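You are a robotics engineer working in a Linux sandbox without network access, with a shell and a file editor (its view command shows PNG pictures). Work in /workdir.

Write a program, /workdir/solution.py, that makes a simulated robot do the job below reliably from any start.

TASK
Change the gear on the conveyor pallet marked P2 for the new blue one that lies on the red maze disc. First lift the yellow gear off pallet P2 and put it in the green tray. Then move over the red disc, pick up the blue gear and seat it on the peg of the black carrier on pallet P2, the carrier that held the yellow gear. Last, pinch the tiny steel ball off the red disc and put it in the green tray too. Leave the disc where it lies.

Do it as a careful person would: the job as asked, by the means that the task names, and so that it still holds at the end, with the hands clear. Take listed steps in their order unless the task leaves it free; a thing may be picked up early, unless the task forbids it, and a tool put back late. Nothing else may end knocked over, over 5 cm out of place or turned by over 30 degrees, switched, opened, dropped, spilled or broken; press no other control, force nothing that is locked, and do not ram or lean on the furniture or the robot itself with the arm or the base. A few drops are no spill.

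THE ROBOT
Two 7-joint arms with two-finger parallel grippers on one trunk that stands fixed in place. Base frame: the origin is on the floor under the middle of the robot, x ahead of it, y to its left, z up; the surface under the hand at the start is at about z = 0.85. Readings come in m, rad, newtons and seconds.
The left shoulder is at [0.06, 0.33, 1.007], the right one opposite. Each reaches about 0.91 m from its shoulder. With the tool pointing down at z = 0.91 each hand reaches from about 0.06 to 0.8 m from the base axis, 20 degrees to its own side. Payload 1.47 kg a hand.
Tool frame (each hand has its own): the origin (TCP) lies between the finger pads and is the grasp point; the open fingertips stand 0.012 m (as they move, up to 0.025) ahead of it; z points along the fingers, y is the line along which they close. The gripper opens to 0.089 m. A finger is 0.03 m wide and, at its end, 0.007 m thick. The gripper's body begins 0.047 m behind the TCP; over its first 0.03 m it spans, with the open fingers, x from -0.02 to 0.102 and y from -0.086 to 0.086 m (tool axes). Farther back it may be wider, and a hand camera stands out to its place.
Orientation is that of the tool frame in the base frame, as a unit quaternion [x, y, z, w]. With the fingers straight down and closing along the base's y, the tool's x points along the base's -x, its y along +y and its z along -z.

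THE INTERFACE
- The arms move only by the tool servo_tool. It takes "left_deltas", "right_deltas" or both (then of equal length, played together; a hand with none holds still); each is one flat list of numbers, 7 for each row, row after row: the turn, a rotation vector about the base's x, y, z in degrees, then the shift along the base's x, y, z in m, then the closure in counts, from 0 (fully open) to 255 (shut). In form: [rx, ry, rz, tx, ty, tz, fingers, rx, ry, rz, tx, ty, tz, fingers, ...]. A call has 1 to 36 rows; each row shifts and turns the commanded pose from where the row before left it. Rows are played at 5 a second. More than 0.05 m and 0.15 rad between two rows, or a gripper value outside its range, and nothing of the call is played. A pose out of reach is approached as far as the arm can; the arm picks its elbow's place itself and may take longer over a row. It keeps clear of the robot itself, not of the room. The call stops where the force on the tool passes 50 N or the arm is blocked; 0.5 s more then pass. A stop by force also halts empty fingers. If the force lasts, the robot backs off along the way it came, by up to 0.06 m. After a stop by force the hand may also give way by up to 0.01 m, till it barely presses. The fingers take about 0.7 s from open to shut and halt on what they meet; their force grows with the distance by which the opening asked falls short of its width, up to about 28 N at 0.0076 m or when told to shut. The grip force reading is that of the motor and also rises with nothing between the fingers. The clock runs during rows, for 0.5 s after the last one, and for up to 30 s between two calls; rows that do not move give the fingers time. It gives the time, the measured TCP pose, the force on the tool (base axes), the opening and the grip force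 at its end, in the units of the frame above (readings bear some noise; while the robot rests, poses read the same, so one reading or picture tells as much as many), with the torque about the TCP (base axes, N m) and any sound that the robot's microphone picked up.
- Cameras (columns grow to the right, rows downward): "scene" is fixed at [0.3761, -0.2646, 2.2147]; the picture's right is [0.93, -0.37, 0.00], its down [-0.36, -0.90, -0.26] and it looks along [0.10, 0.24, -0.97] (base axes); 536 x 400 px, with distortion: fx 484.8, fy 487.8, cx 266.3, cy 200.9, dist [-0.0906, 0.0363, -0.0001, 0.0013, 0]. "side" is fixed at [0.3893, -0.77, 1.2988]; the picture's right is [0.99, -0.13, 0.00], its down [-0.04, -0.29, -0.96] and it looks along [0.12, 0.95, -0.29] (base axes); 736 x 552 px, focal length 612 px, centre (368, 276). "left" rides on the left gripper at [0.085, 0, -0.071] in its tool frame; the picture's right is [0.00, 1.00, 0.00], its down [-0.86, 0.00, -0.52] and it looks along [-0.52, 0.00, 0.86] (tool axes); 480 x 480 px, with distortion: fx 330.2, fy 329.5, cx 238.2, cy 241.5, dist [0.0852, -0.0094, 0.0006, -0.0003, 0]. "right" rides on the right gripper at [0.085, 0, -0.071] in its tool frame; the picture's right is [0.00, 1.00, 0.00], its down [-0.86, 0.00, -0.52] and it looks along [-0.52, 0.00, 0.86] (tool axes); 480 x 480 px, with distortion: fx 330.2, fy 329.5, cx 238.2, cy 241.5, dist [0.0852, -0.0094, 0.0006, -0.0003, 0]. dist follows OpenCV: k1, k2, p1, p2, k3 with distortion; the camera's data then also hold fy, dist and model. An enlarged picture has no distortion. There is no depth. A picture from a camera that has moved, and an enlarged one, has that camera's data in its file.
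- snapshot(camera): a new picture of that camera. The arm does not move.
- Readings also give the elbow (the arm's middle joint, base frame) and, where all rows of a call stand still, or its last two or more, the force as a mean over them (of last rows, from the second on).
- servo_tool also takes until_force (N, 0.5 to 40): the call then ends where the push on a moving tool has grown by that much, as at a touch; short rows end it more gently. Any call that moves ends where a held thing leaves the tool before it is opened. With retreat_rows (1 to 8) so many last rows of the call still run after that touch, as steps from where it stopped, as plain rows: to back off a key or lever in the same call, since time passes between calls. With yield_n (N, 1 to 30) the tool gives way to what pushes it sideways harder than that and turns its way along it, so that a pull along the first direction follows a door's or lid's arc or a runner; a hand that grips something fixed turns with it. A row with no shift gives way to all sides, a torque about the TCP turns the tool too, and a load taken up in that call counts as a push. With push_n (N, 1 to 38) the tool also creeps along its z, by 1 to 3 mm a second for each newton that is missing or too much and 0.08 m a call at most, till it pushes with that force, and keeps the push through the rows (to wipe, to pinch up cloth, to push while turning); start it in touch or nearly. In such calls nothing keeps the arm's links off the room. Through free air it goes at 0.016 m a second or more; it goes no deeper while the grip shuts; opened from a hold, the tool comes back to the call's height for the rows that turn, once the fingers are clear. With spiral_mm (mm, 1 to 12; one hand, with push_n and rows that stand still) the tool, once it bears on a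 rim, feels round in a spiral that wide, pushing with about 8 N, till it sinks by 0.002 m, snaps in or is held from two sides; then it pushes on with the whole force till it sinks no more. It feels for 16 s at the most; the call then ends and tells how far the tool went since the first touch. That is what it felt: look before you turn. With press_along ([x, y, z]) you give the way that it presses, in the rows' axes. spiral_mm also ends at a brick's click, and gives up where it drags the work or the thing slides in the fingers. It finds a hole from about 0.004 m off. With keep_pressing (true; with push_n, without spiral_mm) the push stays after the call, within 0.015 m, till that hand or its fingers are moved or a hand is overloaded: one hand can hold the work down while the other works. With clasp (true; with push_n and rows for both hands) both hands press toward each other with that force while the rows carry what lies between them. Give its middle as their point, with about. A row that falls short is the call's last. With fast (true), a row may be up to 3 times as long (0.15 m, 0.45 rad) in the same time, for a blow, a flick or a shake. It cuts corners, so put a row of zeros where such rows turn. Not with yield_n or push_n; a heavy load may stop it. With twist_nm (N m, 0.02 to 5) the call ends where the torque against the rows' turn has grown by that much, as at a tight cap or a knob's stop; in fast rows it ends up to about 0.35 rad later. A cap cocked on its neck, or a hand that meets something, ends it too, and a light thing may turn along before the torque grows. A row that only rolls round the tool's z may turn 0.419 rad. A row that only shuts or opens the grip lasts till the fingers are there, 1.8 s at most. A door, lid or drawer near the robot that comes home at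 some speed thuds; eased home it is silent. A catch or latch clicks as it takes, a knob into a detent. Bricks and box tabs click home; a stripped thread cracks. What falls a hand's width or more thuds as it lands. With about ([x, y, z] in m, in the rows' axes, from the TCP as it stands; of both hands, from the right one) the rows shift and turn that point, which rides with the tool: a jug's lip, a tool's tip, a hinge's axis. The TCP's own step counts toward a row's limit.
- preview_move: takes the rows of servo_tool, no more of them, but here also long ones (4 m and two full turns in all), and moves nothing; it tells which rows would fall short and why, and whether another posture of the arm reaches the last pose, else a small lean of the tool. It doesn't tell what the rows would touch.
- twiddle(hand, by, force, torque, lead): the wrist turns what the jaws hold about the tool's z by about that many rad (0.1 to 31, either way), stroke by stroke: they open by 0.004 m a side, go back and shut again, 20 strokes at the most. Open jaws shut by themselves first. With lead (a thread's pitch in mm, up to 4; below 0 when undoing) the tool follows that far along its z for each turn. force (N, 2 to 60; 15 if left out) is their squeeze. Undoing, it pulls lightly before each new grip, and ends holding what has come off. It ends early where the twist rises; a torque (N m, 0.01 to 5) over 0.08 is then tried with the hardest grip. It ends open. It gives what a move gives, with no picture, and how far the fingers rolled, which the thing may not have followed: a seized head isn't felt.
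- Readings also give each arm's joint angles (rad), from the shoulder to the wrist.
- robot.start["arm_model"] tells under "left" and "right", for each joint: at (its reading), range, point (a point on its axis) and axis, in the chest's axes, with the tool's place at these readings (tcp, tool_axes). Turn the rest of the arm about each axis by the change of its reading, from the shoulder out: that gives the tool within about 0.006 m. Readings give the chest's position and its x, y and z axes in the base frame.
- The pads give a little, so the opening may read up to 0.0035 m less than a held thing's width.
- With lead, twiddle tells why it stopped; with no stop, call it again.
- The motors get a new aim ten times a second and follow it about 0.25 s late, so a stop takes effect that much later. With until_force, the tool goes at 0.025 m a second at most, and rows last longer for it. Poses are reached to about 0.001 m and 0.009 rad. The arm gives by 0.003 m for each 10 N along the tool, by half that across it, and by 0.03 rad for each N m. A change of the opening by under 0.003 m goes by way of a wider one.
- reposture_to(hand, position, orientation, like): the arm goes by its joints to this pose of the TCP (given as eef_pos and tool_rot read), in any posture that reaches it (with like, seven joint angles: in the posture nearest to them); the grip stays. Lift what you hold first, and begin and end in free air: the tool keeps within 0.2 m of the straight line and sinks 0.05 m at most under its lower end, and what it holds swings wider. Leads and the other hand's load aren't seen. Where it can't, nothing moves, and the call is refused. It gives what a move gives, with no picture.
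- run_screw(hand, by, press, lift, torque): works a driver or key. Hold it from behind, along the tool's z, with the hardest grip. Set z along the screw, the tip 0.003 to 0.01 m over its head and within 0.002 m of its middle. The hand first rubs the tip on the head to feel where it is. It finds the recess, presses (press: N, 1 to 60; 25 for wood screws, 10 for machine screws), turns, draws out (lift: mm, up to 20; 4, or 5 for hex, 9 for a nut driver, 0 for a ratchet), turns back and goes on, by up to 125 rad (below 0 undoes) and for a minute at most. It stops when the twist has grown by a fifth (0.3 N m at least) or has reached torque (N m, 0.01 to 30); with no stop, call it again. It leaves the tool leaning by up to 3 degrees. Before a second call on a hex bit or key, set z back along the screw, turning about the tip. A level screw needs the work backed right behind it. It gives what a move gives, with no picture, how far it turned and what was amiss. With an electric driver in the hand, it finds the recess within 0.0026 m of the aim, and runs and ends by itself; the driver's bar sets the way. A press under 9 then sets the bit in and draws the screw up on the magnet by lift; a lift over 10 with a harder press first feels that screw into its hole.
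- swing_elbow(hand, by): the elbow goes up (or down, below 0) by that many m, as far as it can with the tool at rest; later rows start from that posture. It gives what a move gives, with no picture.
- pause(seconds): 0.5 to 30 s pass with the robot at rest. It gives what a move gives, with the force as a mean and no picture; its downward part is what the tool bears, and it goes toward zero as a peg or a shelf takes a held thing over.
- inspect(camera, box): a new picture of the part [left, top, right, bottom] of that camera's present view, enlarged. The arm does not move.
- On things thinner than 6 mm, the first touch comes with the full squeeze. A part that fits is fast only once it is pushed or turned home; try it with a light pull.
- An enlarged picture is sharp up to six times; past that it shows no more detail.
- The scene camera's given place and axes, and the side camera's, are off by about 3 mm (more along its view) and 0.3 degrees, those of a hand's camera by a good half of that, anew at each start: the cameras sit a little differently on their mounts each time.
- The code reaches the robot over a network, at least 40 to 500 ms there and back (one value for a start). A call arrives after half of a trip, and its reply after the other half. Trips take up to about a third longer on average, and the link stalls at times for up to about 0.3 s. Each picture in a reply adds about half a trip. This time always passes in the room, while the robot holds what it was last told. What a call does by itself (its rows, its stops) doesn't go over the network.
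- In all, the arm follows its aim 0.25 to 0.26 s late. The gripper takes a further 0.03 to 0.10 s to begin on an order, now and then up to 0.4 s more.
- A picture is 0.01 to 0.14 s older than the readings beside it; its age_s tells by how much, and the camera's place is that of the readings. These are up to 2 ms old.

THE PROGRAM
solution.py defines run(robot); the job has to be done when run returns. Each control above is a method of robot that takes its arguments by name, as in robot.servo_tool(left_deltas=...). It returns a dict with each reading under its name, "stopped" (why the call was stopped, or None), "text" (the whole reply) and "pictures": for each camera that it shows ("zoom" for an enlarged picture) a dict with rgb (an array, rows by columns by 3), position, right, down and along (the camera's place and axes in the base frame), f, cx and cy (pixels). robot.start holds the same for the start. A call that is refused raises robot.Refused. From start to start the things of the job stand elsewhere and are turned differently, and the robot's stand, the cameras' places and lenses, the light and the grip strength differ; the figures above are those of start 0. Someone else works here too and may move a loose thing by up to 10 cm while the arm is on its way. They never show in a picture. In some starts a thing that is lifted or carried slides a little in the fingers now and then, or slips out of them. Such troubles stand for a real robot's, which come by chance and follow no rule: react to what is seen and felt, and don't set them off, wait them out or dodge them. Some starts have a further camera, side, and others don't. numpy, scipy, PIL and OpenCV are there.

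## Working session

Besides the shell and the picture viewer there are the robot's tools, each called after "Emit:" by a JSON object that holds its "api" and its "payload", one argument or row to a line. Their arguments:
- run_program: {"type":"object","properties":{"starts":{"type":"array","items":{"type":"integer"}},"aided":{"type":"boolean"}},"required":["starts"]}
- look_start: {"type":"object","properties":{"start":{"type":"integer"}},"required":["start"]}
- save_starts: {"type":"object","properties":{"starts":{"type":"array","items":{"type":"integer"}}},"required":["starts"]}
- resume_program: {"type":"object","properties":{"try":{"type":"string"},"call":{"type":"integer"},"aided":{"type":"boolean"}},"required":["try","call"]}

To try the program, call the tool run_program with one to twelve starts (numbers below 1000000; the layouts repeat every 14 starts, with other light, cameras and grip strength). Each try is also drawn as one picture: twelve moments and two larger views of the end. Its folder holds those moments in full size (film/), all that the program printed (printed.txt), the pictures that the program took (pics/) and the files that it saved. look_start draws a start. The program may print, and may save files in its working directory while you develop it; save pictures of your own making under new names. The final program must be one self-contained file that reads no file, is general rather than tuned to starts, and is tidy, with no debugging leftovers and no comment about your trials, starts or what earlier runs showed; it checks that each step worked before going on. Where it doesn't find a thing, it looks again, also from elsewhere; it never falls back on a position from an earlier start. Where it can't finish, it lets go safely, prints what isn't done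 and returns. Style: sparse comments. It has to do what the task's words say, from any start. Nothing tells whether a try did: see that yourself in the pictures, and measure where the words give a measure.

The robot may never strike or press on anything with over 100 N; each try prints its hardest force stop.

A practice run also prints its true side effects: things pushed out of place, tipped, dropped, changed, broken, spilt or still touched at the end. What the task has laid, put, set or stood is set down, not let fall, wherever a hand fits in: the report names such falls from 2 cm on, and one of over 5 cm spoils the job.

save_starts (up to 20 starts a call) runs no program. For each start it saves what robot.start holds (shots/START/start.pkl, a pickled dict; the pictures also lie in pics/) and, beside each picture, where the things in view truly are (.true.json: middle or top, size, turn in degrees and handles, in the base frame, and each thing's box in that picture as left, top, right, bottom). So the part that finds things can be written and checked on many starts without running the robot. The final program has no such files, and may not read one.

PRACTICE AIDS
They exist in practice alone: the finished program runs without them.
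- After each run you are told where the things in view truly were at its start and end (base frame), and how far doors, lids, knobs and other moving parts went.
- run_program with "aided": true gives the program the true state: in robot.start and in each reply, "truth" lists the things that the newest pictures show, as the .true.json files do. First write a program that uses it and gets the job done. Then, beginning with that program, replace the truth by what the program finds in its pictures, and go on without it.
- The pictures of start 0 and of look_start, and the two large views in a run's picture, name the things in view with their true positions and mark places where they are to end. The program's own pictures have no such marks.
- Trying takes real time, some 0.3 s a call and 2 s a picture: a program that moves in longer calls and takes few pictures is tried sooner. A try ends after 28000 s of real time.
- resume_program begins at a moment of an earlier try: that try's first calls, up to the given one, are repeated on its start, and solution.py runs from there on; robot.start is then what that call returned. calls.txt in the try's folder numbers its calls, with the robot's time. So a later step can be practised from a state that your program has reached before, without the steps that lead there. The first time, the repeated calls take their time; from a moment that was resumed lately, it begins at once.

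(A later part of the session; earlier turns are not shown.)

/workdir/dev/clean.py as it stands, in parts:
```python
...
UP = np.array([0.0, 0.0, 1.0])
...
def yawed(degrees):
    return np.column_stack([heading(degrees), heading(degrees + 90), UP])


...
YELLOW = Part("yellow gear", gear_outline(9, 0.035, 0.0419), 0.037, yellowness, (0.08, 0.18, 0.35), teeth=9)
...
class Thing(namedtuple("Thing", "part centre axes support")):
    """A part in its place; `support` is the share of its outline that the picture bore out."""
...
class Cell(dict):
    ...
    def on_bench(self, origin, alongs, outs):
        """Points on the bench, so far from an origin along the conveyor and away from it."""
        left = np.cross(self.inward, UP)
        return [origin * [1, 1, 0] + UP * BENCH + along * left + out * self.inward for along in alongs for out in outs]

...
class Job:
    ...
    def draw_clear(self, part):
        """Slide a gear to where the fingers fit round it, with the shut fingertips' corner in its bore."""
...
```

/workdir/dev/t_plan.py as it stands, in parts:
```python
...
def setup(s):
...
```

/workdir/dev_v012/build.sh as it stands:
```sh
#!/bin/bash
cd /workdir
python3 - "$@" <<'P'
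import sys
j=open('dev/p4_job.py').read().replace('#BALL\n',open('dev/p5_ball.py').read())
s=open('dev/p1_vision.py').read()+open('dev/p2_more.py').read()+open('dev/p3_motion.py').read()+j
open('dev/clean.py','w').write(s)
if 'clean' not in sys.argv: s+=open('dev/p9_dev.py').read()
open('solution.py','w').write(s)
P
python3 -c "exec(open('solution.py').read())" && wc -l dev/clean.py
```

View /workdir/runs/027_start40/film.png

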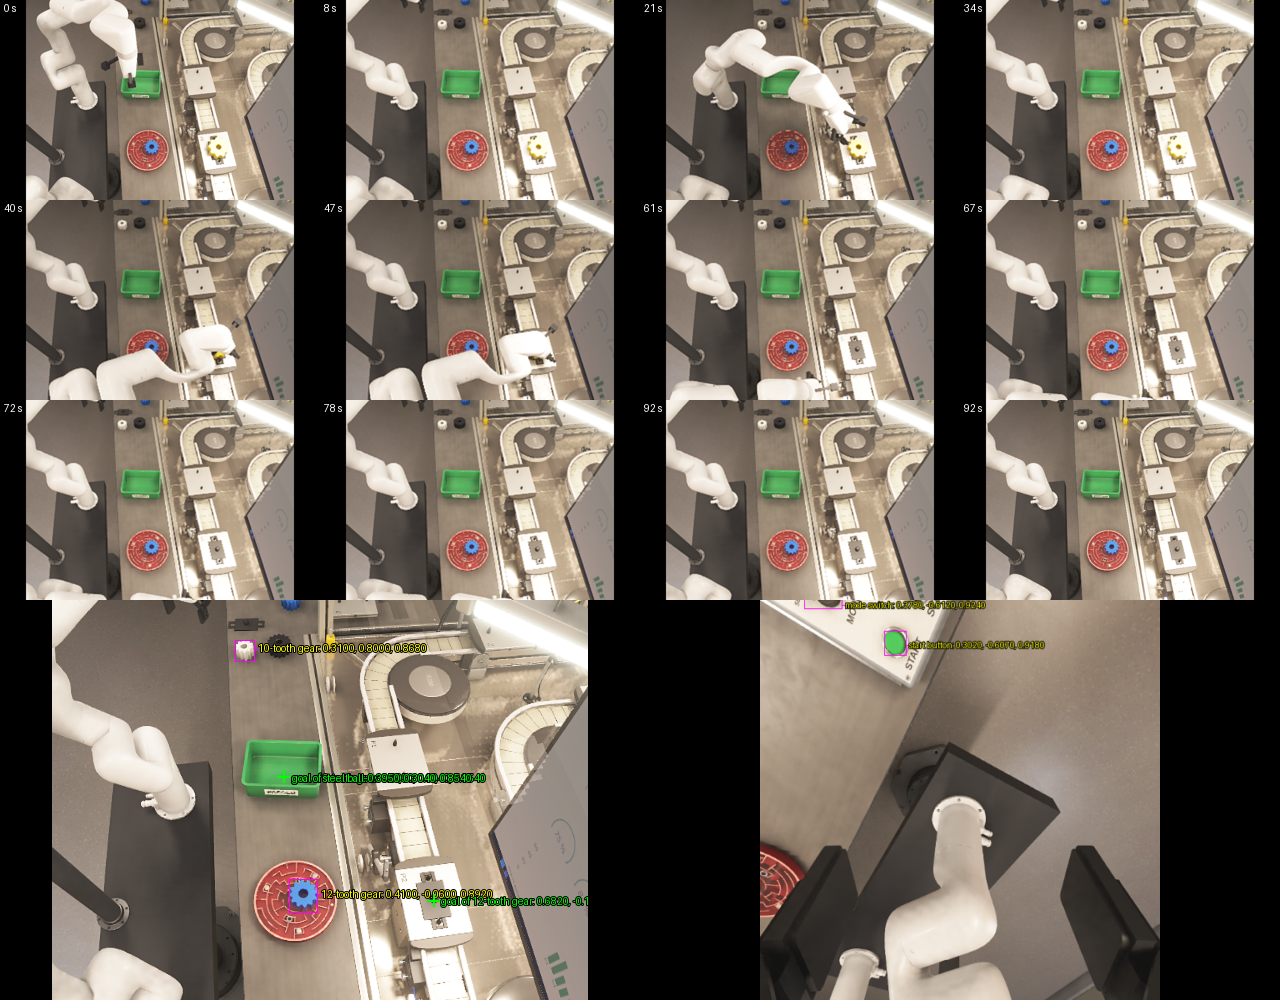

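```bash
cd /workdir && cat > dev/t_draw.py <<'P'
exec(open('/workdir/dev/t_plan.py').read().split("if __name__")[0])
class Done(Exception): pass
for s in map(int,sys.argv[1:]):
    job,c,T=setup(s); print('start',s,'along',np.arange(-.3,.31,.1).round(1))
    def stop(arm): raise Done(arm.name[0])
    job.call_on=stop
    for out in (.06,.075,.09,.105,.12,.135):
        row=[]
        for al in np.arange(-.3,.31,.1):
            c[YELLOW]=Thing(YELLOW,c.on_bench(c.seat,[al],[out])[0]+UP*.0185,yawed(0),1)
            try: job.draw_clear(YELLOW)
            except Done as d: row.append(str(d))
            except Trouble: row.append('-')
        print(' out',out,' '.join(row))
P
python3 dev/t_draw.py 12 0 6 8
```

```text
start 12 along [-0.3 -0.2 -0.1  0.   0.1  0.2  0.3]
 out 0.06 - - - - - - -
 out 0.075 - - - - - - -
 out 0.09 - - - - - - -
 out 0.105 - - - - - - -
 out 0.12 r r r l l r r
 out 0.135 r r l l r r r
start 0 along [-0.3 -0.2 -0.1  0.   0.1  0.2  0.3]
 out 0.06 - - - - - - -
 out 0.075 - - - - - - -
 out 0.09 - - - - - - -
 out 0.105 - - - - - - -
 out 0.12 r r l l l l -
 out 0.135 r r l l r l -
start 6 along [-0.3 -0.2 -0.1  0.   0.1  0.2  0.3]
 out 0.06 - - - - - - -
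 out 0.075 - - - - - - -
 out 0.09 - - - - - - -
 out 0.105 - - - - - - -
 out 0.12 r r l r l r r
 out 0.135 r r l l l r r
start 8 along [-0.3 -0.2 -0.1  0.   0.1  0.2  0.3]
 out 0.06 - - - - - - -
 out 0.075 - - - - - - -
 out 0.09 - - - - - - -
 out 0.105 - - - - - - -
 out 0.12 r l l l l l r
 out 0.135 r r l l r l r
```

```bash
cd /workdir; ls; ls dev; ls runs | tail -5; cat dev/build.sh; wc -l dev/p*.py; cat /tmp/sub.py
```

```text
dev
dev_v012
dev_v013
pics
runs
shots
solution.py
start0
summ.py
ball_data.py
build.sh
clean.py
lib0.py
mont.py
p1_vision.py
p2_more.py
p3_motion.py
p4_job.py
p9_dev.py
short.sh
t_ball.py
t_ballroom.py
t_cal.py
t_crop.py
t_draw.py
t_gear.py
t_hand.py
t_held.py
t_plan.py
t_route.py
t_scene.py
t_side.py
024_start40
025_start40
026_start43
027_start40
027_start43
#!/bin/bash
cd /workdir
python3 - "$@" <<'P'
import sys
j=open('dev/p4_job.py').read()
s=open('dev/p1_vision.py').read()+open('dev/p2_more.py').read()+open('dev/p3_motion.py').read()+j
open('dev/clean.py','w').write(s)
if 'clean' not in sys.argv: s+=open('dev/p9_dev.py').read().replace('{}  #CFG',sys.argv[1] if len(sys.argv)>1 else '{}')
open('solution.py','w').write(s)
P
python3 -c "exec(open('solution.py').read())" && wc -l dev/clean.py
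  340 dev/p1_vision.py
  103 dev/p2_more.py
  384 dev/p3_motion.py
  509 dev/p4_job.py
  117 dev/p9_dev.py
 1453 total
def sub(path, old, new, n=1):
    s=open(path).read(); assert s.count(old)==n, (path, old[:60], s.count(old))
    open(path,'w').write(s.replace(old,new))
v='/workdir/dev/p1_vision.py'; w='/workdir/dev/p2_more.py'; m='/workdir/dev/p3_motion.py'; j='/workdir/dev/p4_job.py'; b='/workdir/dev/p5_ball.py'; h='/workdir/dev/p9_dev.py'
```

```bash
cd /workdir; cat dev/p1_vision.py
```

```text
"""Swap the yellow gear on pallet P2 for the blue one, then clear the steel ball into the green tray."""
from collections import namedtuple

import cv2
import numpy as np
from scipy.ndimage import map_coordinates
from scipy.optimize import least_squares
from scipy.spatial.transform import Rotation

UP = np.array([0.0, 0.0, 1.0])
BENCH = 0.85
CONVEYOR_ABOVE_BENCH = 0.16
WORKSPACE = ((0.45, 0.05), 0.6)
BALL_RADIUS = 0.004
PEG_RADIUS, PEG_HEIGHT = 0.009, 0.02
PIN_OFFSET, PIN_RADIUS, PIN_HEIGHT = 0.048, 0.005, 0.016
PALLET_HALF_WIDTH, PALLET_HALF_LENGTH, PALLET_GAP = 0.085, 0.105, 0.15
TRACK_BELOW_SEAT = 0.026
BRACKET_REACH, BENCH_BACK, BENCH_FRONT = 0.102, 0.135, 0.4  # from the conveyor's middle
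TRAY_FLOOR, TRAY_WALL = 0.004, 0.008


class Trouble(Exception):
    """A step did not work; it may be tried again."""


def wrap(degrees, period=360.0):
    return (degrees + period / 2) % period - period / 2


def heading(degrees):
    return np.array([np.cos(np.radians(degrees)), np.sin(np.radians(degrees)), 0.0])


def azimuth(vector):
    return np.degrees(np.arctan2(vector[1], vector[0]))


def yawed(degrees):
    return np.column_stack([heading(degrees), heading(degrees + 90), UP])


def apart(a, b):
    return float(np.hypot(a[0] - b[0], a[1] - b[1]))


def spread(items, count):
    return items[::max(1, int(np.ceil(len(items) / count)))]


# ---------------------------------------------------------------- the things

class Part:
    """A prism: `outline` is the signed distance to its plan, `tint` how much a pixel has its colour."""

    def __init__(self, name, outline, height, tint, levels, teeth=0):
        self.name, self.outline, self.height = name, outline, height
        self.tint, self.levels, self.teeth = tint, levels, teeth
        turns = np.linspace(0, 2 * np.pi, 216, endpoint=False)
        ways = np.column_stack([np.cos(turns), np.sin(turns)])
        steps = np.arange(0, 0.15, 0.0001)
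        reach = steps[(outline(ways[:, :1] * steps, ways[:, 1:] * steps) > 0).argmax(1)]
        self.radius = reach.max()
        self.rims = np.array([np.column_stack([ways * reach[:, None], np.full(len(ways), z)])
                              for z in (-height / 2, height / 2)])


def gear_outline(teeth, root, tip):
    phase = np.linspace(0, 0.5, 51)
    profile = root + (tip - root) * np.interp(phase, np.linspace(0, 0.5, 6), [1, 0.97, 0.7, 0.27, 0.02, 0])
    flank = 1 / np.hypot(1, np.gradient(profile, phase * 2 * np.pi / teeth) / profile)

    def outline(x, y):
        at = np.abs(wrap(np.arctan2(y, x) * teeth / (2 * np.pi), 1.0))
        return (np.hypot(x, y) - np.interp(at, phase, profile)) * np.interp(at, phase, flank)
    return outline


def box_outline(x, y, half_x, half_y, corner=0.0):
    dx, dy = np.abs(x) - half_x + corner, np.abs(y) - half_y + corner
    return np.hypot(np.maximum(dx, 0), np.maximum(dy, 0)) + np.minimum(np.maximum(dx, dy), 0) - corner


def carrier_outline(x, y):
    return np.minimum(box_outline(x, y, 0.04, 0.0295), box_outline(x, y, 0.062, 0.0155))


def yellowness(r, g, b):
    return (2 * g - r - b - 4 * np.maximum(g - r, 0)) / (r + 25)


def blueness(r, g, b):
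    return (b - r) / (b + 25)


def greenness(r, g, b):
    return (g - np.maximum(r, b)) / (g + 25)


def redness(r, g, b):
    return (r - g - np.abs(g - b)) / (r + 25)


def darkness(r, g, b):
    return 1 - g / np.percentile(g, 85)


YELLOW = Part("yellow gear", gear_outline(9, 0.035, 0.0419), 0.037, yellowness, (0.08, 0.18, 0.35), teeth=9)
BLUE = Part("blue gear", gear_outline(12, 0.0278, 0.0337), 0.037, blueness, (0.12, 0.25, 0.4), teeth=12)
TRAY = Part("green tray", lambda x, y: box_outline(x, y, 0.104, 0.074, 0.015), 0.07, greenness, (0.08, 0.18))
DISC = Part("red disc", lambda x, y: np.hypot(x, y) - 0.1, 0.024, redness, (0.07, 0.25))
BALL = Part("steel ball", lambda x, y: np.hypot(x, y) - BALL_RADIUS, 2 * BALL_RADIUS, None, ())
CARRIER = Part("carrier", carrier_outline, 0.005, darkness, (0.25, 0.45))


class Thing(namedtuple("Thing", "part centre axes support")):
    """A part in its place; `support` is the share of its outline that the picture bore out."""

    @property
    def yaw(self):
        return azimuth(self.axes[:, 0])

    @property
    def lean(self):
        return np.degrees(np.arccos(min(1.0, abs(self.axes[2, 2]))))

    @property
    def half_height(self):
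        lean = np.radians(self.lean)
        return self.part.height / 2 * np.cos(lean) + self.part.radius * np.sin(lean)

    @property
    def foot(self):
        return self.centre[2] - self.half_height

    @property
    def top(self):
        return self.centre[2] + self.half_height

    def outside(self, points):
        local = (np.asarray(points) - self.centre) @ self.axes
        return self.part.outline(local[..., 0], local[..., 1])


# ---------------------------------------------------------------- seeing

class View:
    """A picture, freed of any green cast, with its camera model."""

    def __init__(self, picture, shift=0.0):
        rgb = np.array(picture["rgb"], np.float32)
        pixels = rgb[::4, ::4].reshape(-1, 3)
        grey = pixels[(np.ptp(pixels, axis=1) < 0.35 * pixels.max(1)) & (pixels.max(1) > 50) & (pixels.max(1) < 245)]
        if len(grey) > 0.1 * len(pixels):
            rgb[..., 1] *= np.clip(np.median((grey[:, 0] + grey[:, 2]) / (2 * grey[:, 1])), 0.97, 1.04)
        self.rgb = rgb
        self.position = np.asarray(picture["position"], float) + shift
        self.axes = np.column_stack([picture[name] for name in ("right", "down", "along")])
        self.f = picture["f"]
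        self.matrix = np.array([[self.f, 0, picture["cx"]], [0, picture.get("fy", self.f), picture["cy"]], [0, 0, 1.0]])
        self.dist = np.asarray(picture.get("dist", np.zeros(5)), float)

    def project(self, points):
        local = (np.asarray(points) - self.position) @ self.axes
        x, y = local[..., 0] / local[..., 2], local[..., 1] / local[..., 2]
        k1, k2, p1, p2, k3 = self.dist
        r2 = np.minimum(x * x + y * y, 2.0)
        gain = 1 + r2 * (k1 + r2 * (k2 + r2 * k3))
        bent = np.stack([x * gain + 2 * p1 * x * y + p2 * (r2 + 2 * x * x),
                         y * gain + p1 * (r2 + 2 * y * y) + 2 * p2 * x * y], -1)
        return bent * np.diag(self.matrix)[:2] + self.matrix[:2, 2]

    def rays(self, pixels):
        flat = cv2.undistortPoints(np.asarray(pixels, float).reshape(-1, 1, 2), self.matrix, self.dist)[:, 0]
        rays = np.column_stack([flat, np.ones(len(flat))]) @ self.axes.T
        return rays / np.linalg.norm(rays, axis=1, keepdims=True)

    def on_level(self, pixels, z):
        rays = self.rays(pixels)
        return self.position + rays * ((z - self.position[2]) / np.minimum(rays[:, 2:], -1e-3))

    def scale(self, point):
        """Pixels per metre at a point."""
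        return self.f / np.linalg.norm(point - self.position)

    def sees(self, pixels, border=2):
        return np.all((pixels >= border) & (pixels <= np.array(self.rgb.shape[1::-1]) - 1 - border), axis=-1)

    def sample(self, pixels, image=None):
        image = self.rgb if image is None else image
        at = [pixels[..., 1], pixels[..., 0]]
        return np.stack([map_coordinates(image[..., c], at, order=1, mode="nearest")
                         for c in range(image.shape[2])], -1)

    def tint(self, part):
        return part.tint(*cv2.split(cv2.GaussianBlur(self.rgb, (0, 0), 0.7)))

    def blobs(self, part):
        """The outer contours of the patches that have the part's colour."""
        tint, found = self.tint(part), []
        for level in part.levels:
            mask = cv2.morphologyEx((tint > level).astype(np.uint8), cv2.MORPH_CLOSE, np.ones((3, 3), np.uint8))
            contours, family = cv2.findContours(mask, cv2.RETR_CCOMP, cv2.CHAIN_APPROX_NONE)
            found += [c[:, 0].astype(float) for i, c in enumerate(contours) if len(c) > 30 and family[0, i, 3] < 0]
        return found

    def silhouette(self, part, centre, axes):
        rims = np.clip(self.project(centre + part.rims @ axes.T), -2000, 2000)
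        rims = np.round(rims * 16).astype(np.int32)
        mask = np.zeros(self.rgb.shape[:2], np.uint8)
        walls = np.stack([rims[0], rims[1], np.roll(rims[1], 1, 0), np.roll(rims[0], 1, 0)], 1)
        for polygon in [*rims, *walls]:
            cv2.fillPoly(mask, [polygon], 1, shift=4)
        contours = cv2.findContours(mask, cv2.RETR_EXTERNAL, cv2.CHAIN_APPROX_NONE)[0]
        return max(contours, key=len)[:, 0].astype(float) if contours else np.zeros((0, 2))

    def edges(self, part, contour, reach=3):
        """Sharp colour edges beside a contour that have more of the part's colour on their inside."""
        tangent = np.roll(contour, -3, 0) - np.roll(contour, 3, 0)
        outward = tangent[:, ::-1] * [-1, 1] / (np.linalg.norm(tangent, axis=1, keepdims=True) + 1e-9)
        steps = np.arange(-reach - 1, reach + 1.1, 0.5)
        colours = self.sample(contour[:, None] + steps[:, None] * outward[:, None])
        slope = np.linalg.norm(colours[:, 2:] - colours[:, :-2], axis=2)
        steps, peak = steps[1:-1], slope.max(1)
        at = steps[slope.argmax(1)]
        weight = np.maximum(slope - 0.5 * peak[:, None], 0) * (np.abs(steps - at[:, None]) < 1.6) + 1e-9
        edge = contour + outward * (weight @ steps / weight.sum(1))[:, None]
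        tint = self.tint(part)[..., None]
        inner, outer = (self.sample(edge + 2 * side * outward, tint)[:, 0] for side in (-1, 1))
        sharp = (peak > np.maximum(8, 2.5 * slope.min(1))) & (np.abs(at) < reach)
        return edge[sharp & (inner - outer > 0.4 * part.levels[0]) & self.sees(contour, 4)]


def graze(part, centre, axes, origin, rays):
    """By how far each ray misses the part: 0 on its silhouette."""
    start, way = (origin - centre) @ axes, rays @ axes
    if part.teeth and np.abs(way[:, 2]).min() < 0.6:
        points = start + (np.linspace(-1.1, 1.1, 61)[:, None] * part.radius - way @ start)[..., None] * way
        return np.maximum(part.outline(points[..., 0], points[..., 1]), np.abs(points[..., 2]) - part.height / 2).min(0)
    points = start + ((np.linspace(-0.5, 0.5, 9)[:, None] * part.height - start[2]) / way[:, 2])[..., None] * way
    return part.outline(points[..., 0], points[..., 1]).min(0)


def fit(part, view, edge, centre, axes, free, softness):
    """Fit the part's silhouette to edge pixels; `free` picks from shifts x, y, z and turns about its own axes."""
    rays, scale = view.rays(spread(edge, 300)), view.scale(centre)

    def place(values):
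        change = np.zeros(6)
        change[list(free)] = values
        return centre + change[:3], axes @ Rotation.from_rotvec(change[3:] / part.radius).as_matrix()

    solved = least_squares(lambda values: graze(part, *place(values), view.position, rays) * scale,
                           np.zeros(len(free)), loss="cauchy", f_scale=softness, x_scale=0.001, max_nfev=25)
    return place(solved.x)


def refine(part, view, centre, axes, free):
    """The part's place in a view, starting from a rough one; None if its colour is not there."""
    size = part.radius * view.scale(centre)
    edge = np.vstack([view.edges(part, contour) for contour in view.blobs(part)] + [np.zeros((0, 2))])
    if len(edge):
        edge = edge[np.abs(graze(part, centre, axes, view.position, view.rays(edge))) < 0.35 * min(part.radius, 0.06)]
    if len(edge) < 15:
        return None
    if part.teeth:
        rays = view.rays(spread(edge, 150))
        starts = [fit(part, view, spread(edge, 100), centre, axes @ yawed(turn), (0, 1, 5), max(1.0, 0.04 * size))
                  for turn in np.arange(3) * 120.0 / part.teeth]
        centre, axes = min(starts, key=lambda s: np.minimum(abs(graze(part, *s, view.position, rays)), 0.003).sum())
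    centre, axes = fit(part, view, edge, centre, axes, free, max(1.0, 0.02 * size))
    for reach in (max(2, min(5, size / 15)), 2):
        contour = view.silhouette(part, centre, axes)
        edge = view.edges(part, contour, reach) if len(contour) > 30 else []
        if len(edge) < 15:
            return None
        centre, axes = fit(part, view, edge, centre, axes, free, 0.6)
    contour = view.silhouette(part, centre, axes).astype(np.float32)
    if len(contour) < 30:
        return None
    miss = np.abs([cv2.pointPolygonTest(contour, point, True) for point in edge.tolist()])
    return Thing(part, centre, axes, np.sum(miss < max(0.9, 0.011 * size)) / len(contour))


def rough_places(part, view, lowest, highest):
    """Where patches of the part's colour and size lie, for a middle between two heights."""
    places = []
    for contour in view.blobs(part):
        (x, y), radius = cv2.minEnclosingCircle(contour.astype(np.float32))
        ray = view.rays([[x, y]])[0]
        size = np.arccos(np.clip(view.rays(contour) @ ray, -1, 1)).max()
        z = np.clip(view.position[2] + ray[2] * part.radius / np.sin(size), lowest, highest)
        centre = view.on_level([[x, y]], z)[0]
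        if not 0.6 < size * np.linalg.norm(centre - view.position) / part.radius < 1.45:
            continue
        rim = view.on_level(contour, z + part.height / 2)
        middle, sides, turn = cv2.minAreaRect((rim[:, :2] * 1000).astype(np.float32))
        if not part.teeth:
            centre = np.array([middle[0] / 1000, middle[1] / 1000, z])
        if all(apart(centre, other) > 0.1 * part.radius for other, _ in places):
            places.append((centre, yawed(turn + 90 * (sides[0] < sides[1]))))
    return places


def detect(part, view, lowest, highest, near=None, within=np.inf, guess=None):
    """The best-fitting flat-lying part in a view, or None."""
    places = [] if guess is None else [(guess.centre, yawed(guess.yaw))]
    places += [place for place in rough_places(part, view, lowest, highest)
               if near is None or apart(place[0], near) < within]
    best = None
    for centre, axes in places:
        close_up = part.radius * view.scale(centre) > 35 and highest > lowest
        thing = refine(part, view, centre, axes, (0, 1, 2, 5) if close_up else (0, 1, 5))
        if thing and (best is None or thing.support > best.support):
            best = thing
        if best and best.support > 0.8:
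            break
    return best


def carrier_direction(view, seat):
    """The heading of the carrier's dark ears, which stand out from under a gear on it."""
    turns = np.radians(np.arange(0, 360, 3.0))
    ring = np.stack([np.cos(turns), np.sin(turns), 0 * turns], -1)
    bright = view.sample(view.project(seat + np.linspace(0.052, 0.06, 5)[:, None, None] * ring)).max(-1)
    dark = np.maximum(0.7 * np.percentile(bright, 70) - bright, 0).sum(0)
    return np.degrees(np.angle(dark @ np.exp(2j * turns))) / 2


def fingertip_errors(view, position, axes, width):
    """How far along the closing axis each open fingertip appears from where it is; nan if it is not clear."""
    shifts = np.arange(-0.007, 0.00701, 0.0001)
    found = []
    for side in (-1, 1):
        tip = np.array([[x, side * (width / 2 + 0.001), 0.012] for x in np.linspace(-0.009, 0.009, 15)])
        pixels = view.project(position + (tip + shifts[:, None, None] * [0, 1, 0]) @ axes.T)
        shade = np.log(view.sample(pixels).mean(-1) + 20)
        step = side * np.median(shade[:-6] - shade[6:], axis=1)
        found.append(shifts[3 + step.argmax()] if step.max() > 0.15 else np.nan)
    return found
```

```bash
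cd /workdir; cat dev/p2_more.py
```

```text
def tumbled_places(part, view, near):
    """The likeliest poses of a gear that may lie any way up."""
    turns = np.array([[turn, lean, phase * 90 / part.teeth] for lean in range(10, 91, 10) for phase in range(4)
                      for turn in np.arange(0, 360, 12 / np.sin(np.radians(lean)))])
    turns = Rotation.from_euler("ZYZ", turns, degrees=True).as_matrix()
    places, tried = [], []
    for contour in view.blobs(part):
        middle = view.rays([cv2.minEnclosingCircle(contour.astype(np.float32))[0]])[0]
        size = np.arccos(np.clip(view.rays(contour) @ middle, -1, 1)).max()
        centre = view.position + middle * 1.06 * part.radius / np.sin(size)
        edge = view.edges(part, contour)
        if len(edge) < 30 or centre[2] < BENCH - 0.04 or apart(centre, near) > 0.25:
            continue
        if any(np.linalg.norm(centre - other) < 0.01 for other in tried):
            continue
        tried.append(centre)
        rays = view.rays(spread(edge, 80))

        def misfit(place):
            return np.minimum(abs(graze(part, *place, view.position, rays)), 0.003).mean()

        starts = sorted(((centre, axes) for axes in turns), key=misfit)[:8]
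        fitted = [fit(part, view, spread(edge, 80), *start, range(6), 1.5) for start in starts]
        places += [(misfit(place), place) for place in fitted]
    return [place for _, place in sorted(places, key=lambda entry: entry[0])[:4]]


def see_gear(view, known):
    """A gear at rest near where it was known to be; after a fall it may lean or stand on its teeth."""
    part = known.part
    flat = detect(part, view, BENCH + 0.015, BENCH + 0.22, known.centre, 0.25, known)
    if flat and flat.support > 0.68:
        return flat
    gears = [refine(part, view, known.centre, known.axes, range(6))]
    if not (gears[0] and gears[0].support > 0.6):
        gears += [refine(part, view, *place, range(6)) for place in tumbled_places(part, view, known.centre)]
    gears = [gear for gear in gears if gear and gear.lean > 5 and gear.support > (flat.support + 0.08 if flat else 0)]
    if not gears:
        return flat
    gear = max(gears, key=lambda gear: gear.support)
    return gear if gear.axes[2, 2] > 0 else gear._replace(axes=gear.axes * [1, -1, -1])


def see_held_gear(view, known):
    """A gear in the fingers, where it was or after a slide."""
    best = known._replace(support=0.5)
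    for slide in (0, 0.008, 0.016):
        gear = refine(known.part, view, known.centre - slide * UP, known.axes, range(6))
        if gear and gear.support > best.support:
            best = gear
        if best.support > 0.62:
            break
    return best


def see_disc(view, known):
    """The disc, from the rim round its red patches."""
    level = known.top
    gap = max(3, int(0.012 * view.scale(known.centre)))
    mask = cv2.morphologyEx((view.tint(DISC) > 0.12).astype(np.uint8), cv2.MORPH_CLOSE, np.ones((gap, gap), np.uint8))
    contours = cv2.findContours(mask, cv2.RETR_EXTERNAL, cv2.CHAIN_APPROX_NONE)[0]
    if not contours:
        return None
    contour = max(contours, key=cv2.contourArea)[:, 0].astype(float)
    contour = contour[view.sees(contour)]
    if len(contour) < 60:
        return None
    rim = view.on_level(spread(contour, 200), level)[:, :2]
    fitted = least_squares(lambda c: np.linalg.norm(rim - c, axis=1) - DISC.radius + 0.002, rim.mean(0), loss="cauchy", f_scale=0.003)
    on_rim = rim[np.abs(fitted.fun) < 0.005] - fitted.x
    support = len(set(azimuth(on_rim.T) // 10)) / 36
    return Thing(DISC, np.array([*fitted.x, known.centre[2]]), known.axes, support)


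def ball_scores(view, centres):
    """For a grid of places, how much a ball's circle there stands out, by being pale and by having a round outline."""
    pixels, turns = view.project(centres), np.arange(0, 360, 15)
    size = BALL_RADIUS * view.f / ((centres - view.position) @ view.axes[:, 2:])

    def ring(image, share):
        circles = [(pixels + share * size * heading(turn)[:2]).astype(np.float32) for turn in turns]
        return np.array([cv2.remap(image, circle, None, cv2.INTER_LINEAR, borderMode=cv2.BORDER_REPLICATE)
                         for circle in circles])

    pale = np.log(cv2.GaussianBlur(view.rgb.min(2), (0, 0), 0.6) + 20)
    contrast = np.sort(np.clip(ring(pale, 0.7) - ring(pale, 1.3), -0.1, 0.7), axis=0)[3:14].mean(0)

    shades = np.log(cv2.GaussianBlur(view.rgb, (0, 0), max(0.7, 0.08 * size.mean())) + 20)
    slope = (np.gradient(shades, axis=1) + 1j * np.gradient(shades, axis=0)) * size.mean()
    grain = (slope ** 2).mean(2) / ((np.abs(slope) ** 2).mean(2) + 0.15 ** 2)
    grain = np.dstack([grain.real, grain.imag]).astype(np.float32)
    radial = np.array([heading(2 * turn)[:2] for turn in turns])
    outline, wider = (np.einsum("tijk,tk->ij", ring(grain, share), radial) / len(turns) for share in (0.97, 1.35))
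    return (contrast + outline - 0.7 * np.maximum(wider, 0)) * view.sees(pixels, 6)


def peak(scores, places):
    """The middle of the highest peak, and its height."""
    top = np.unravel_index(scores.argmax(), scores.shape)
    crest = (scores >= 0.92 * scores[top]) & (np.linalg.norm(places - places[top], axis=-1) < BALL_RADIUS)
    return places[crest].mean(0), scores[top]
```

```bash
cd /workdir; cat dev/p3_motion.py
```

```text
# ---------------------------------------------------------------- the cell and the arms

OPEN = 0.089
ROOM_TO_TRAVEL = 0.027
HOVER = 0.055
CAMERA = np.array([0.085, 0.0, -0.071])
SHOULDER = np.array([0.06, 0.33, 1.007])


class Pose(namedtuple("Pose", "position axes")):
    """A frame, or a stack of frames."""

    def raised(self, height):
        return Pose(self.position + np.multiply.outer(height, UP), self.axes)

    def backed(self, distance):
        """A tool pose moved upward in the plane between its fingers."""
        way = UP - self.axes[:, 1] * self.axes[2, 1]
        return Pose(self.position + distance * way / np.linalg.norm(way), self.axes)

    def carry(self, points):
        return self.position[..., None, :] + points @ np.swapaxes(self.axes, -1, -2)

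    def then(self, inner):
        return Pose(self.position + (self.axes @ inner.position[..., None])[..., 0], self.axes @ inner.axes)

    def inverse(self):
        return Pose(-self.position @ self.axes, self.axes.T)

    def pick(self, index):
        return Pose(self.position[index], self.axes[index])


def stack(poses):
    return Pose(*(np.array(column) for column in zip(*poses)))


def frame(thing):
    return Pose(thing.centre, thing.axes)


def turn_between(a, b):
    return np.degrees(Rotation.from_matrix(a @ np.swapaxes(b, -1, -2)).magnitude())


def tool_axes(turn, tilt):
    """Fingers down, leaning by `tilt` toward the heading `turn`, which is the camera's side."""
    cos, sin = np.cos(np.radians(tilt)), np.sin(np.radians(tilt))
    return yawed(turn) @ np.array([[cos, 0, sin], [0, -1, 0], [sin, 0, -cos]])


def tool_turn(axes):
    return np.degrees(np.arctan2(axes[..., 0, 1], -axes[..., 1, 1]))


def fingertip(width):
    """How far ahead of the TCP the fingers end at an opening."""
    return np.sqrt(0.055 ** 2 - (width / 2 - 0.009) ** 2) - 0.03


def gripper_hull(width):
    """Points on the gripper's outside, in the tool frame."""
    side = [(0, 0), (0.007, 0), (0.014, 0.01), (0.014, 0.02), (0.015, 0.03), (0.018, 0.04), (0.027, 0.048),
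            (0.036, 0.056), (0.045, 0.064), (0.048, 0.075)]
    points = [(x, sign * (width / 2 + out), fingertip(width) - back)
              for out, back in side for sign in (-1, 1) for x in (-0.015, 0, 0.015)]
    for back, near, far, half in ((0.044, -0.025, 0.025, 0.052), (0.062, 0.075, 0.111, 0.02), (0.08, -0.059, -0.03, 0.018),
                                  (0.08, -0.03, 0.03, 0.052), (0.12, -0.059, 0.111, 0.02), (0.18, -0.05, 0.05, 0.05)):
        points += [(x, y, -back) for x in np.linspace(near, far, 4) for y in np.linspace(-half, half, 1 + int(half * 130))]
    return np.array(points)


def penalty(excess, scale):
    return (np.maximum(excess, 0) / scale) ** 2


def corner_gap(beside, above):
    return box_outline(np.maximum(beside + 1, 0), np.maximum(above + 1, 0), 1, 1)


class Cell(dict):
    """What stands where, by part."""

    @property
    def seat(self):
        return self[CARRIER].centre + UP * CARRIER.height / 2

    @property
    def inward(self):
        """The level direction from the conveyor toward the robot."""
        across = self[CARRIER].axes[:, 1]
        return -across * np.sign(across @ self.seat)

    def off_conveyor(self, points):
        return (points - self.seat) @ self.inward

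    def on_bench(self, origin, alongs, outs):
        """Points on the bench, so far from an origin along the conveyor and away from it."""
        left = np.cross(self.inward, UP)
        return [origin * [1, 1, 0] + UP * BENCH + along * left + out * self.inward for along in alongs for out in outs]

    def landing(self, point, part):
        """The nearest spot of bare bench in front of a point on the conveyor."""
        out = BRACKET_REACH + ROOM_TO_TRAVEL + YELLOW.radius + 0.015 - self.off_conveyor(point)
        spots = self.on_bench(point, (0, -0.02, 0.02, -0.04, 0.04, -0.06, 0.06), [out])
        return next((spot for spot in spots if self[DISC].outside(spot) > part.radius), spots[0])

    def room(self, points, without):
        """The level distance from points to the nearest thing or edge on the bench."""
        out = self.off_conveyor(points)
        gaps = [np.abs(thing.outside(points)) for part, thing in self.items() if part is not without]
        return np.min(gaps + [out - PALLET_HALF_WIDTH, BENCH_FRONT - out], axis=0)

    def note_fall(self, part, point):
        """Expect a thing that fell from a point on whatever lies below."""
        if self.off_conveyor(point) < PALLET_HALF_WIDTH:
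            ground = self.seat[2]
        else:
            ground = self[DISC].top if self[DISC].outside(point) < 0 else BENCH
        self[part] = Thing(part, np.array([*point[:2], ground + part.height / 2]), yawed(0), 0)

    def ball_places(self, middle, radius, step):
        """A grid of places where the ball could rest, and how far a pale spot can be trusted at each."""
        x, y = np.mgrid[-radius:radius:step, -radius:radius:step]
        places = np.stack([middle[0] + x, middle[1] + y, np.full_like(x, BENCH + BALL_RADIUS)], -1)
        off_disc, off_tray = self[DISC].outside(places), self[TRAY].outside(places)
        trust = 1.0 * (self.off_conveyor(places) > BENCH_BACK) * (np.minimum(off_disc, off_tray) > 0.008)
        on_disc, in_tray = off_disc < 0.002, off_tray < -TRAY_WALL
        places[on_disc, 2], trust[on_disc] = self[DISC].top + BALL_RADIUS, 0.55
        places[in_tray, 2] = BENCH + TRAY_FLOOR + BALL_RADIUS
        trust[in_tray] = np.where(off_tray[in_tray] < -3 * TRAY_WALL, 1.0, 0.55)
        return places, trust * (np.hypot(x, y) < radius)

    def clearance(self, points, without=None):
        """The least distance from each set of points to the things around."""
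        z = points[..., 2]
        from_shoulder = np.hypot(points[..., 0] - SHOULDER[0], np.abs(points[..., 1]) - SHOULDER[1])
        gaps = [z - BENCH, corner_gap(from_shoulder - 0.1, z - SHOULDER[2] - 0.1)]
        for part, thing in self.items():
            if part is not without:
                beside = thing.outside(points)
                beside = np.abs(beside + TRAY_WALL / 2) - TRAY_WALL / 2 if part is TRAY else beside
                gaps.append(corner_gap(beside, np.abs((points - thing.centre) @ thing.axes[:, 2]) - part.height / 2))
        if CARRIER in self:
            along, out = (points - self.seat) @ self[CARRIER].axes[:, 0], self.off_conveyor(points)
            above = z - self.seat[2]
            gaps.append(corner_gap(np.hypot(along, out) - PEG_RADIUS, above - PEG_HEIGHT))
            gaps.append(corner_gap(np.hypot(np.abs(along) - PIN_OFFSET, out) - PIN_RADIUS, above - PIN_HEIGHT))
            past_end = np.abs(along) - PALLET_HALF_LENGTH
            gaps.append(corner_gap(np.maximum(out - PALLET_HALF_WIDTH, past_end), above + 0.004))
            gaps.append(corner_gap(np.maximum(out - PALLET_HALF_WIDTH, PALLET_GAP - past_end), above - PIN_HEIGHT))
            gaps.append(corner_gap(out - PALLET_HALF_WIDTH, above + TRACK_BELOW_SEAT))
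            fittings = np.minimum(corner_gap(out - BRACKET_REACH, above + 0.004), corner_gap(out - BENCH_BACK, z - BENCH - 0.05))
            gaps.append(np.maximum(fittings, 0.007))
        return np.min(gaps, axis=(0, -1))


class Arm:
    """One arm with its gripper and camera. `load` is the held part, with the tool's pose in its frame."""

    def __init__(self, robot, name, readings, cell):
        self.robot, self.name, self.readings, self.cell = robot, name, readings, cell
        self.side = 1 if name == "left" else -1
        self.shoulder = SHOULDER * [1, self.side, 1]
        self.closure, self.load, self.parked = 0, None, False
        self.fingertip_errors, self.dead_ends = [], []

    @property
    def pose(self):
        return Pose(np.array(self.readings[f"{self.name}_eef_pos"]),
                    Rotation.from_quat(self.readings[f"{self.name}_tool_rot"]).as_matrix())

    @property
    def width(self):
        return self.readings[f"{self.name}_gripper_width"]

    def view_of(self, picture):
        """A picture of this hand's camera, less the mounting error that the fingertips have shown."""
        one, other = np.median(self.fingertip_errors or [(0.0, 0.0)], axis=0)
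        return View(picture, np.multiply(picture["along"], 1.1 * (other - one)) - self.pose.axes[:, 1] * (one + other) / 2)

    def look(self):
        picture = self.robot.snapshot(camera=self.name)["pictures"][self.name]
        if self.width > OPEN - 0.002:
            errors = fingertip_errors(View(picture), *self.pose, self.width)
            if np.isfinite(errors).all():
                self.fingertip_errors.append(errors)
        return self.view_of(picture)

    def look_closely(self, view, target, radius):
        """An enlarged picture of what lies within `radius` of a point of the present view."""
        size = view.rgb.shape[0]
        half = int(np.clip(radius * view.scale(target), size / 12, size / 2))
        x, y = np.clip(view.project(target), half, size - half).astype(int).tolist()
        reply = self.robot.inspect(camera=self.name, box=[x - half, y - half, x + half, y + half])
        return self.view_of(reply["pictures"]["zoom"])

    def bearing(self, position):
        return azimuth((position - self.shoulder).T)

    def strain(self, poses):
        """How awkward tool poses are for the arm; infinite where it cannot take them."""
        down = poses.axes[..., 2]
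        arm = poses.position - 0.247 * down - self.shoulder
        across = arm - down * np.sum(arm * down, -1, keepdims=True)
        wrist = arm - 0.076 * across / np.linalg.norm(across, axis=-1, keepdims=True)
        span = np.linalg.norm(wrist, axis=-1)
        bearing = self.bearing(poses.position)
        roll = wrap(tool_turn(poses.axes) - bearing)
        lean = (down[..., 0] + 1j * down[..., 1]) * np.exp(-1j * np.radians(bearing))
        forearm = np.arccos(np.clip((0.035 + span ** 2) / (0.702 * span), -1, 1)) - np.arcsin(wrist[..., 2] / span)
        bend = 78 - np.degrees(forearm + np.arcsin(lean.real))
        to_other_arm = np.linalg.norm((poses.position - self.shoulder * [1, -1, 1])[..., :2], axis=-1)
        cost = (penalty(span - 0.58, 0.03) + penalty(0.26 - span, 0.05) + penalty(20 - bend, 12)
                + penalty(0.22 - to_other_arm, 0.02) + (roll / 100) ** 2 + (lean.imag / 0.3) ** 2)
        possible = (span > 0.17) & (span < 0.636) & (to_other_arm > 0.16) & (np.abs(roll) < 150) & (down[..., 2] < -0.54)
        return np.where(possible, cost, np.inf)

    def rate(self, poses, hull, without=None, lift=True):
        """The cost of each pose: strain, also where the hand lifts off it, and nearness of the hull to things."""
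        cost = self.strain(poses)
        if lift:
            height = np.clip(BENCH + CONVEYOR_ABOVE_BENCH - poses.position[:, 2], HOVER, 0.1)
            cost = np.maximum(cost, self.strain(poses.raised(height)))
        for pose in self.dead_ends:
            cost += 3 * (np.linalg.norm(poses.position - pose.position, axis=1) < 0.04) * (turn_between(poses.axes, pose.axes) < 15)
        possible = np.isfinite(cost)
        if possible.any():
            gap = self.cell.clearance(poses.pick(possible).carry(hull), without)
            cost[possible] += np.where(gap < 0.003, np.inf, penalty(0.013 - gap, 0.004))
        return cost

    def choose(self, poses, hull, without=None, like=None):
        """The best of some poses; `like` is one to keep to unless another is clearly better."""
        cost = self.rate(poses, hull, without)
        if like is not None:
            cost += np.minimum(turn_between(poses.axes, like.axes) / 8, 3)
            cost += np.minimum(np.linalg.norm(poses.position - like.position, axis=1) / 0.008, 3)
        if not np.isfinite(cost.min()):
            raise Trouble(f"the {self.name} hand has no way in")
        return poses.pick(cost.argmin())

    def held(self):
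        return Thing(self.load.part, *self.pose.then(self.load.hold.inverse()), 0)

    def hull(self):
        points = gripper_hull(self.width)
        if self.load:
            points = np.vstack([points, self.load.hold.inverse().carry(self.load.part.rims[:, ::9].reshape(-1, 3))])
        return points

    def play(self, poses, **options):
        """Run through tool poses, one a row; tells why the arm stopped early, if it did."""
        rows, last = [], self.pose
        for pose in poses:
            turn = Rotation.from_matrix(pose.axes @ last.axes.T).as_rotvec(degrees=True)
            rows.append([*turn, *(pose.position - last.position), self.closure])
            last = pose
        for first in range(0, len(rows), 36):
            deltas = {f"{self.name}_deltas": np.ravel(rows[first:first + 36]).tolist()}
            self.readings.update(self.robot.servo_tool(**deltas, **options))
            if self.readings["stopped"]:
                break
        return self.readings["stopped"]

    def path(self, start, goal, step):
        """Poses from start to goal that unwind the wrist; an empty hand swings round the shoulder."""
        ends = []
        for pose in (start, goal):
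            bearing, turn = self.bearing(pose.position), tool_turn(pose.axes)
            roll = wrap(turn - bearing)
            if abs(roll) > 150:
                joint = self.side * np.degrees(self.readings[f"{self.name}_joint angles"][6])
                roll = joint + wrap(roll - joint)
            ends.append([bearing, apart(pose.position, self.shoulder), pose.position[2], bearing + roll,
                         *Rotation.from_matrix(yawed(-turn) @ pose.axes @ tool_axes(0, 0).T).as_rotvec()])
        swing, out, rise, turn, *lean = np.diff(ends, axis=0)[0]
        length = np.linalg.norm([np.radians(swing) * max(ends[0][1], ends[1][1]), out, rise])
        count = int(max(length / step, np.hypot(turn, np.degrees(np.linalg.norm(lean))) / 7.5)) + 1
        line = np.linspace(start.position, goal.position, count + 1)
        return [Pose(point if self.load else self.shoulder * [1, 1, 0] + radius * heading(bearing) + z * UP,
                     yawed(turn) @ Rotation.from_rotvec(lean).as_matrix() @ tool_axes(0, 0))
                for point, (bearing, radius, z, turn, *lean) in zip(line, np.linspace(*ends, count + 1))][1:]

    def follow(self, poses):
        stopped = self.play(poses)
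        self.check_load()
        if stopped:
            raise Trouble(f"the {self.name} arm was stopped: {stopped}")

    def lowest_way(self, start, goal):
        """The two poses, over a start and over a goal, between which the hand clears everything."""
        hull, heights = self.hull(), np.arange(0, 0.3, 0.005)
        ends = []
        for pose in (start, goal):
            gaps = self.cell.clearance(pose.carry(hull) + heights[:, None, None] * UP)
            ends.append(pose.raised(heights[np.argmax(gaps >= ROOM_TO_TRAVEL)]))
        for level in min(pose.position[2] for pose in ends) + heights[::2]:
            way = [pose.raised(max(0, level - pose.position[2])) for pose in ends]
            if self.cell.clearance(stack(self.path(*way, 0.01)).carry(hull)).min() > 0.9 * ROOM_TO_TRAVEL:
                break
        return way

    def travel(self, goal, tolerance=0.01):
        """Go to a pose. A load is kept low over the bench, and crosses the conveyor's edge by the shortest way."""
        stops = [self.pose, goal]
        if self.load:
            outs = [self.cell.off_conveyor(pose.position) for pose in stops]
            if min(outs) < PALLET_HALF_WIDTH and max(outs) > BENCH_BACK:
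                inner = stops[np.argmin(outs)]
                stops.insert(1, Pose(self.cell.landing(inner.position, self.load.part), inner.axes))
        corners = [stops[0], *(pose for leg in zip(stops, stops[1:]) for pose in self.lowest_way(*leg)), goal]
        legs = [(a, b) for a, b in zip(corners, corners[1:]) if not all(map(np.allclose, a, b))]
        self.parked = False
        self.follow([pose for a, b in legs for pose in self.path(a, b, 0.035 if self.load else 0.04) + [b]])
        self.check_arrival(goal, tolerance)

    def check_arrival(self, goal, tolerance=0.01):
        if np.linalg.norm(self.pose.position - goal.position) > tolerance:
            raise self.blocked(goal, "fell short")

    def blocked(self, goal, reason):
        """Note a pose that could not be taken, so that the next try goes another way."""
        self.dead_ends.append(goal)
        return Trouble(f"the {self.name} hand {reason}")

    def settle(self, goal, tolerance):
        """Correct a small error until the hand stands over the goal."""
        for _ in range(3):
            if apart(self.pose.position, goal.position) > tolerance:
                self.follow(self.path(self.pose, goal, 0.01))

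    def lower(self, goal, force, step=0.004):
        """Go down toward a pose until something is touched; tells whether that happened."""
        touched = self.play(self.path(self.pose, goal, step), until_force=force)
        self.check_load()
        if not touched:
            self.check_arrival(goal)
        return bool(touched)

    def line_up(self, goal, tolerance=0.0012):
        """Come down to a pose in two stages, so that the second makes up for the first one's drift."""
        for stage in (goal.raised(0.012), goal):
            if self.pose.position[2] > stage.position[2] + 0.003 and self.lower(stage, 6):
                raise self.blocked(goal, "met something on its way down")
        self.settle(goal, tolerance)

    def feel_for_hole(self):
        self.play([self.pose] * 3, push_n=8, spiral_mm=6, press_along=[0, 0, -1])
        self.check_load()

    def rise(self, height):
        """Go straight up, gently, and stop where something holds the hand back."""
        goal = self.pose.raised(height)
        caught = self.play(self.path(self.pose, goal, 0.005), until_force=20)
        self.check_load()
        if caught:
            raise Trouble(f"the {self.name} hand was held back")

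    def set_fingers(self, width):
        closure = round(np.interp(width, [0, 0.006, 0.019, 0.037, 0.054, 0.072, OPEN], [255, 240, 200, 150, 100, 50, 0]))
        if closure != self.closure:
            self.closure = closure
            self.play([self.pose])

    def let_go(self, width):
        """Open the fingers round a thing that stands, and leave it."""
        thing, self.load = self.held(), None
        self.cell[thing.part] = thing
        self.set_fingers(width)
        self.rise(thing.part.height)

    def check_load(self):
        if self.load and self.width < 1.7 * self.load.part.radius - 0.005:
            part, self.load = self.load.part, None
            self.cell.note_fall(part, self.pose.position)
            raise Trouble(f"the {part.name} slipped out of the {self.name} hand")

    def park(self):
        if not self.parked:
            self.travel(Pose(self.shoulder + [0.14, 0.25 * self.side, 0.2], tool_axes(60 * self.side, 0)))
            self.parked = True
```

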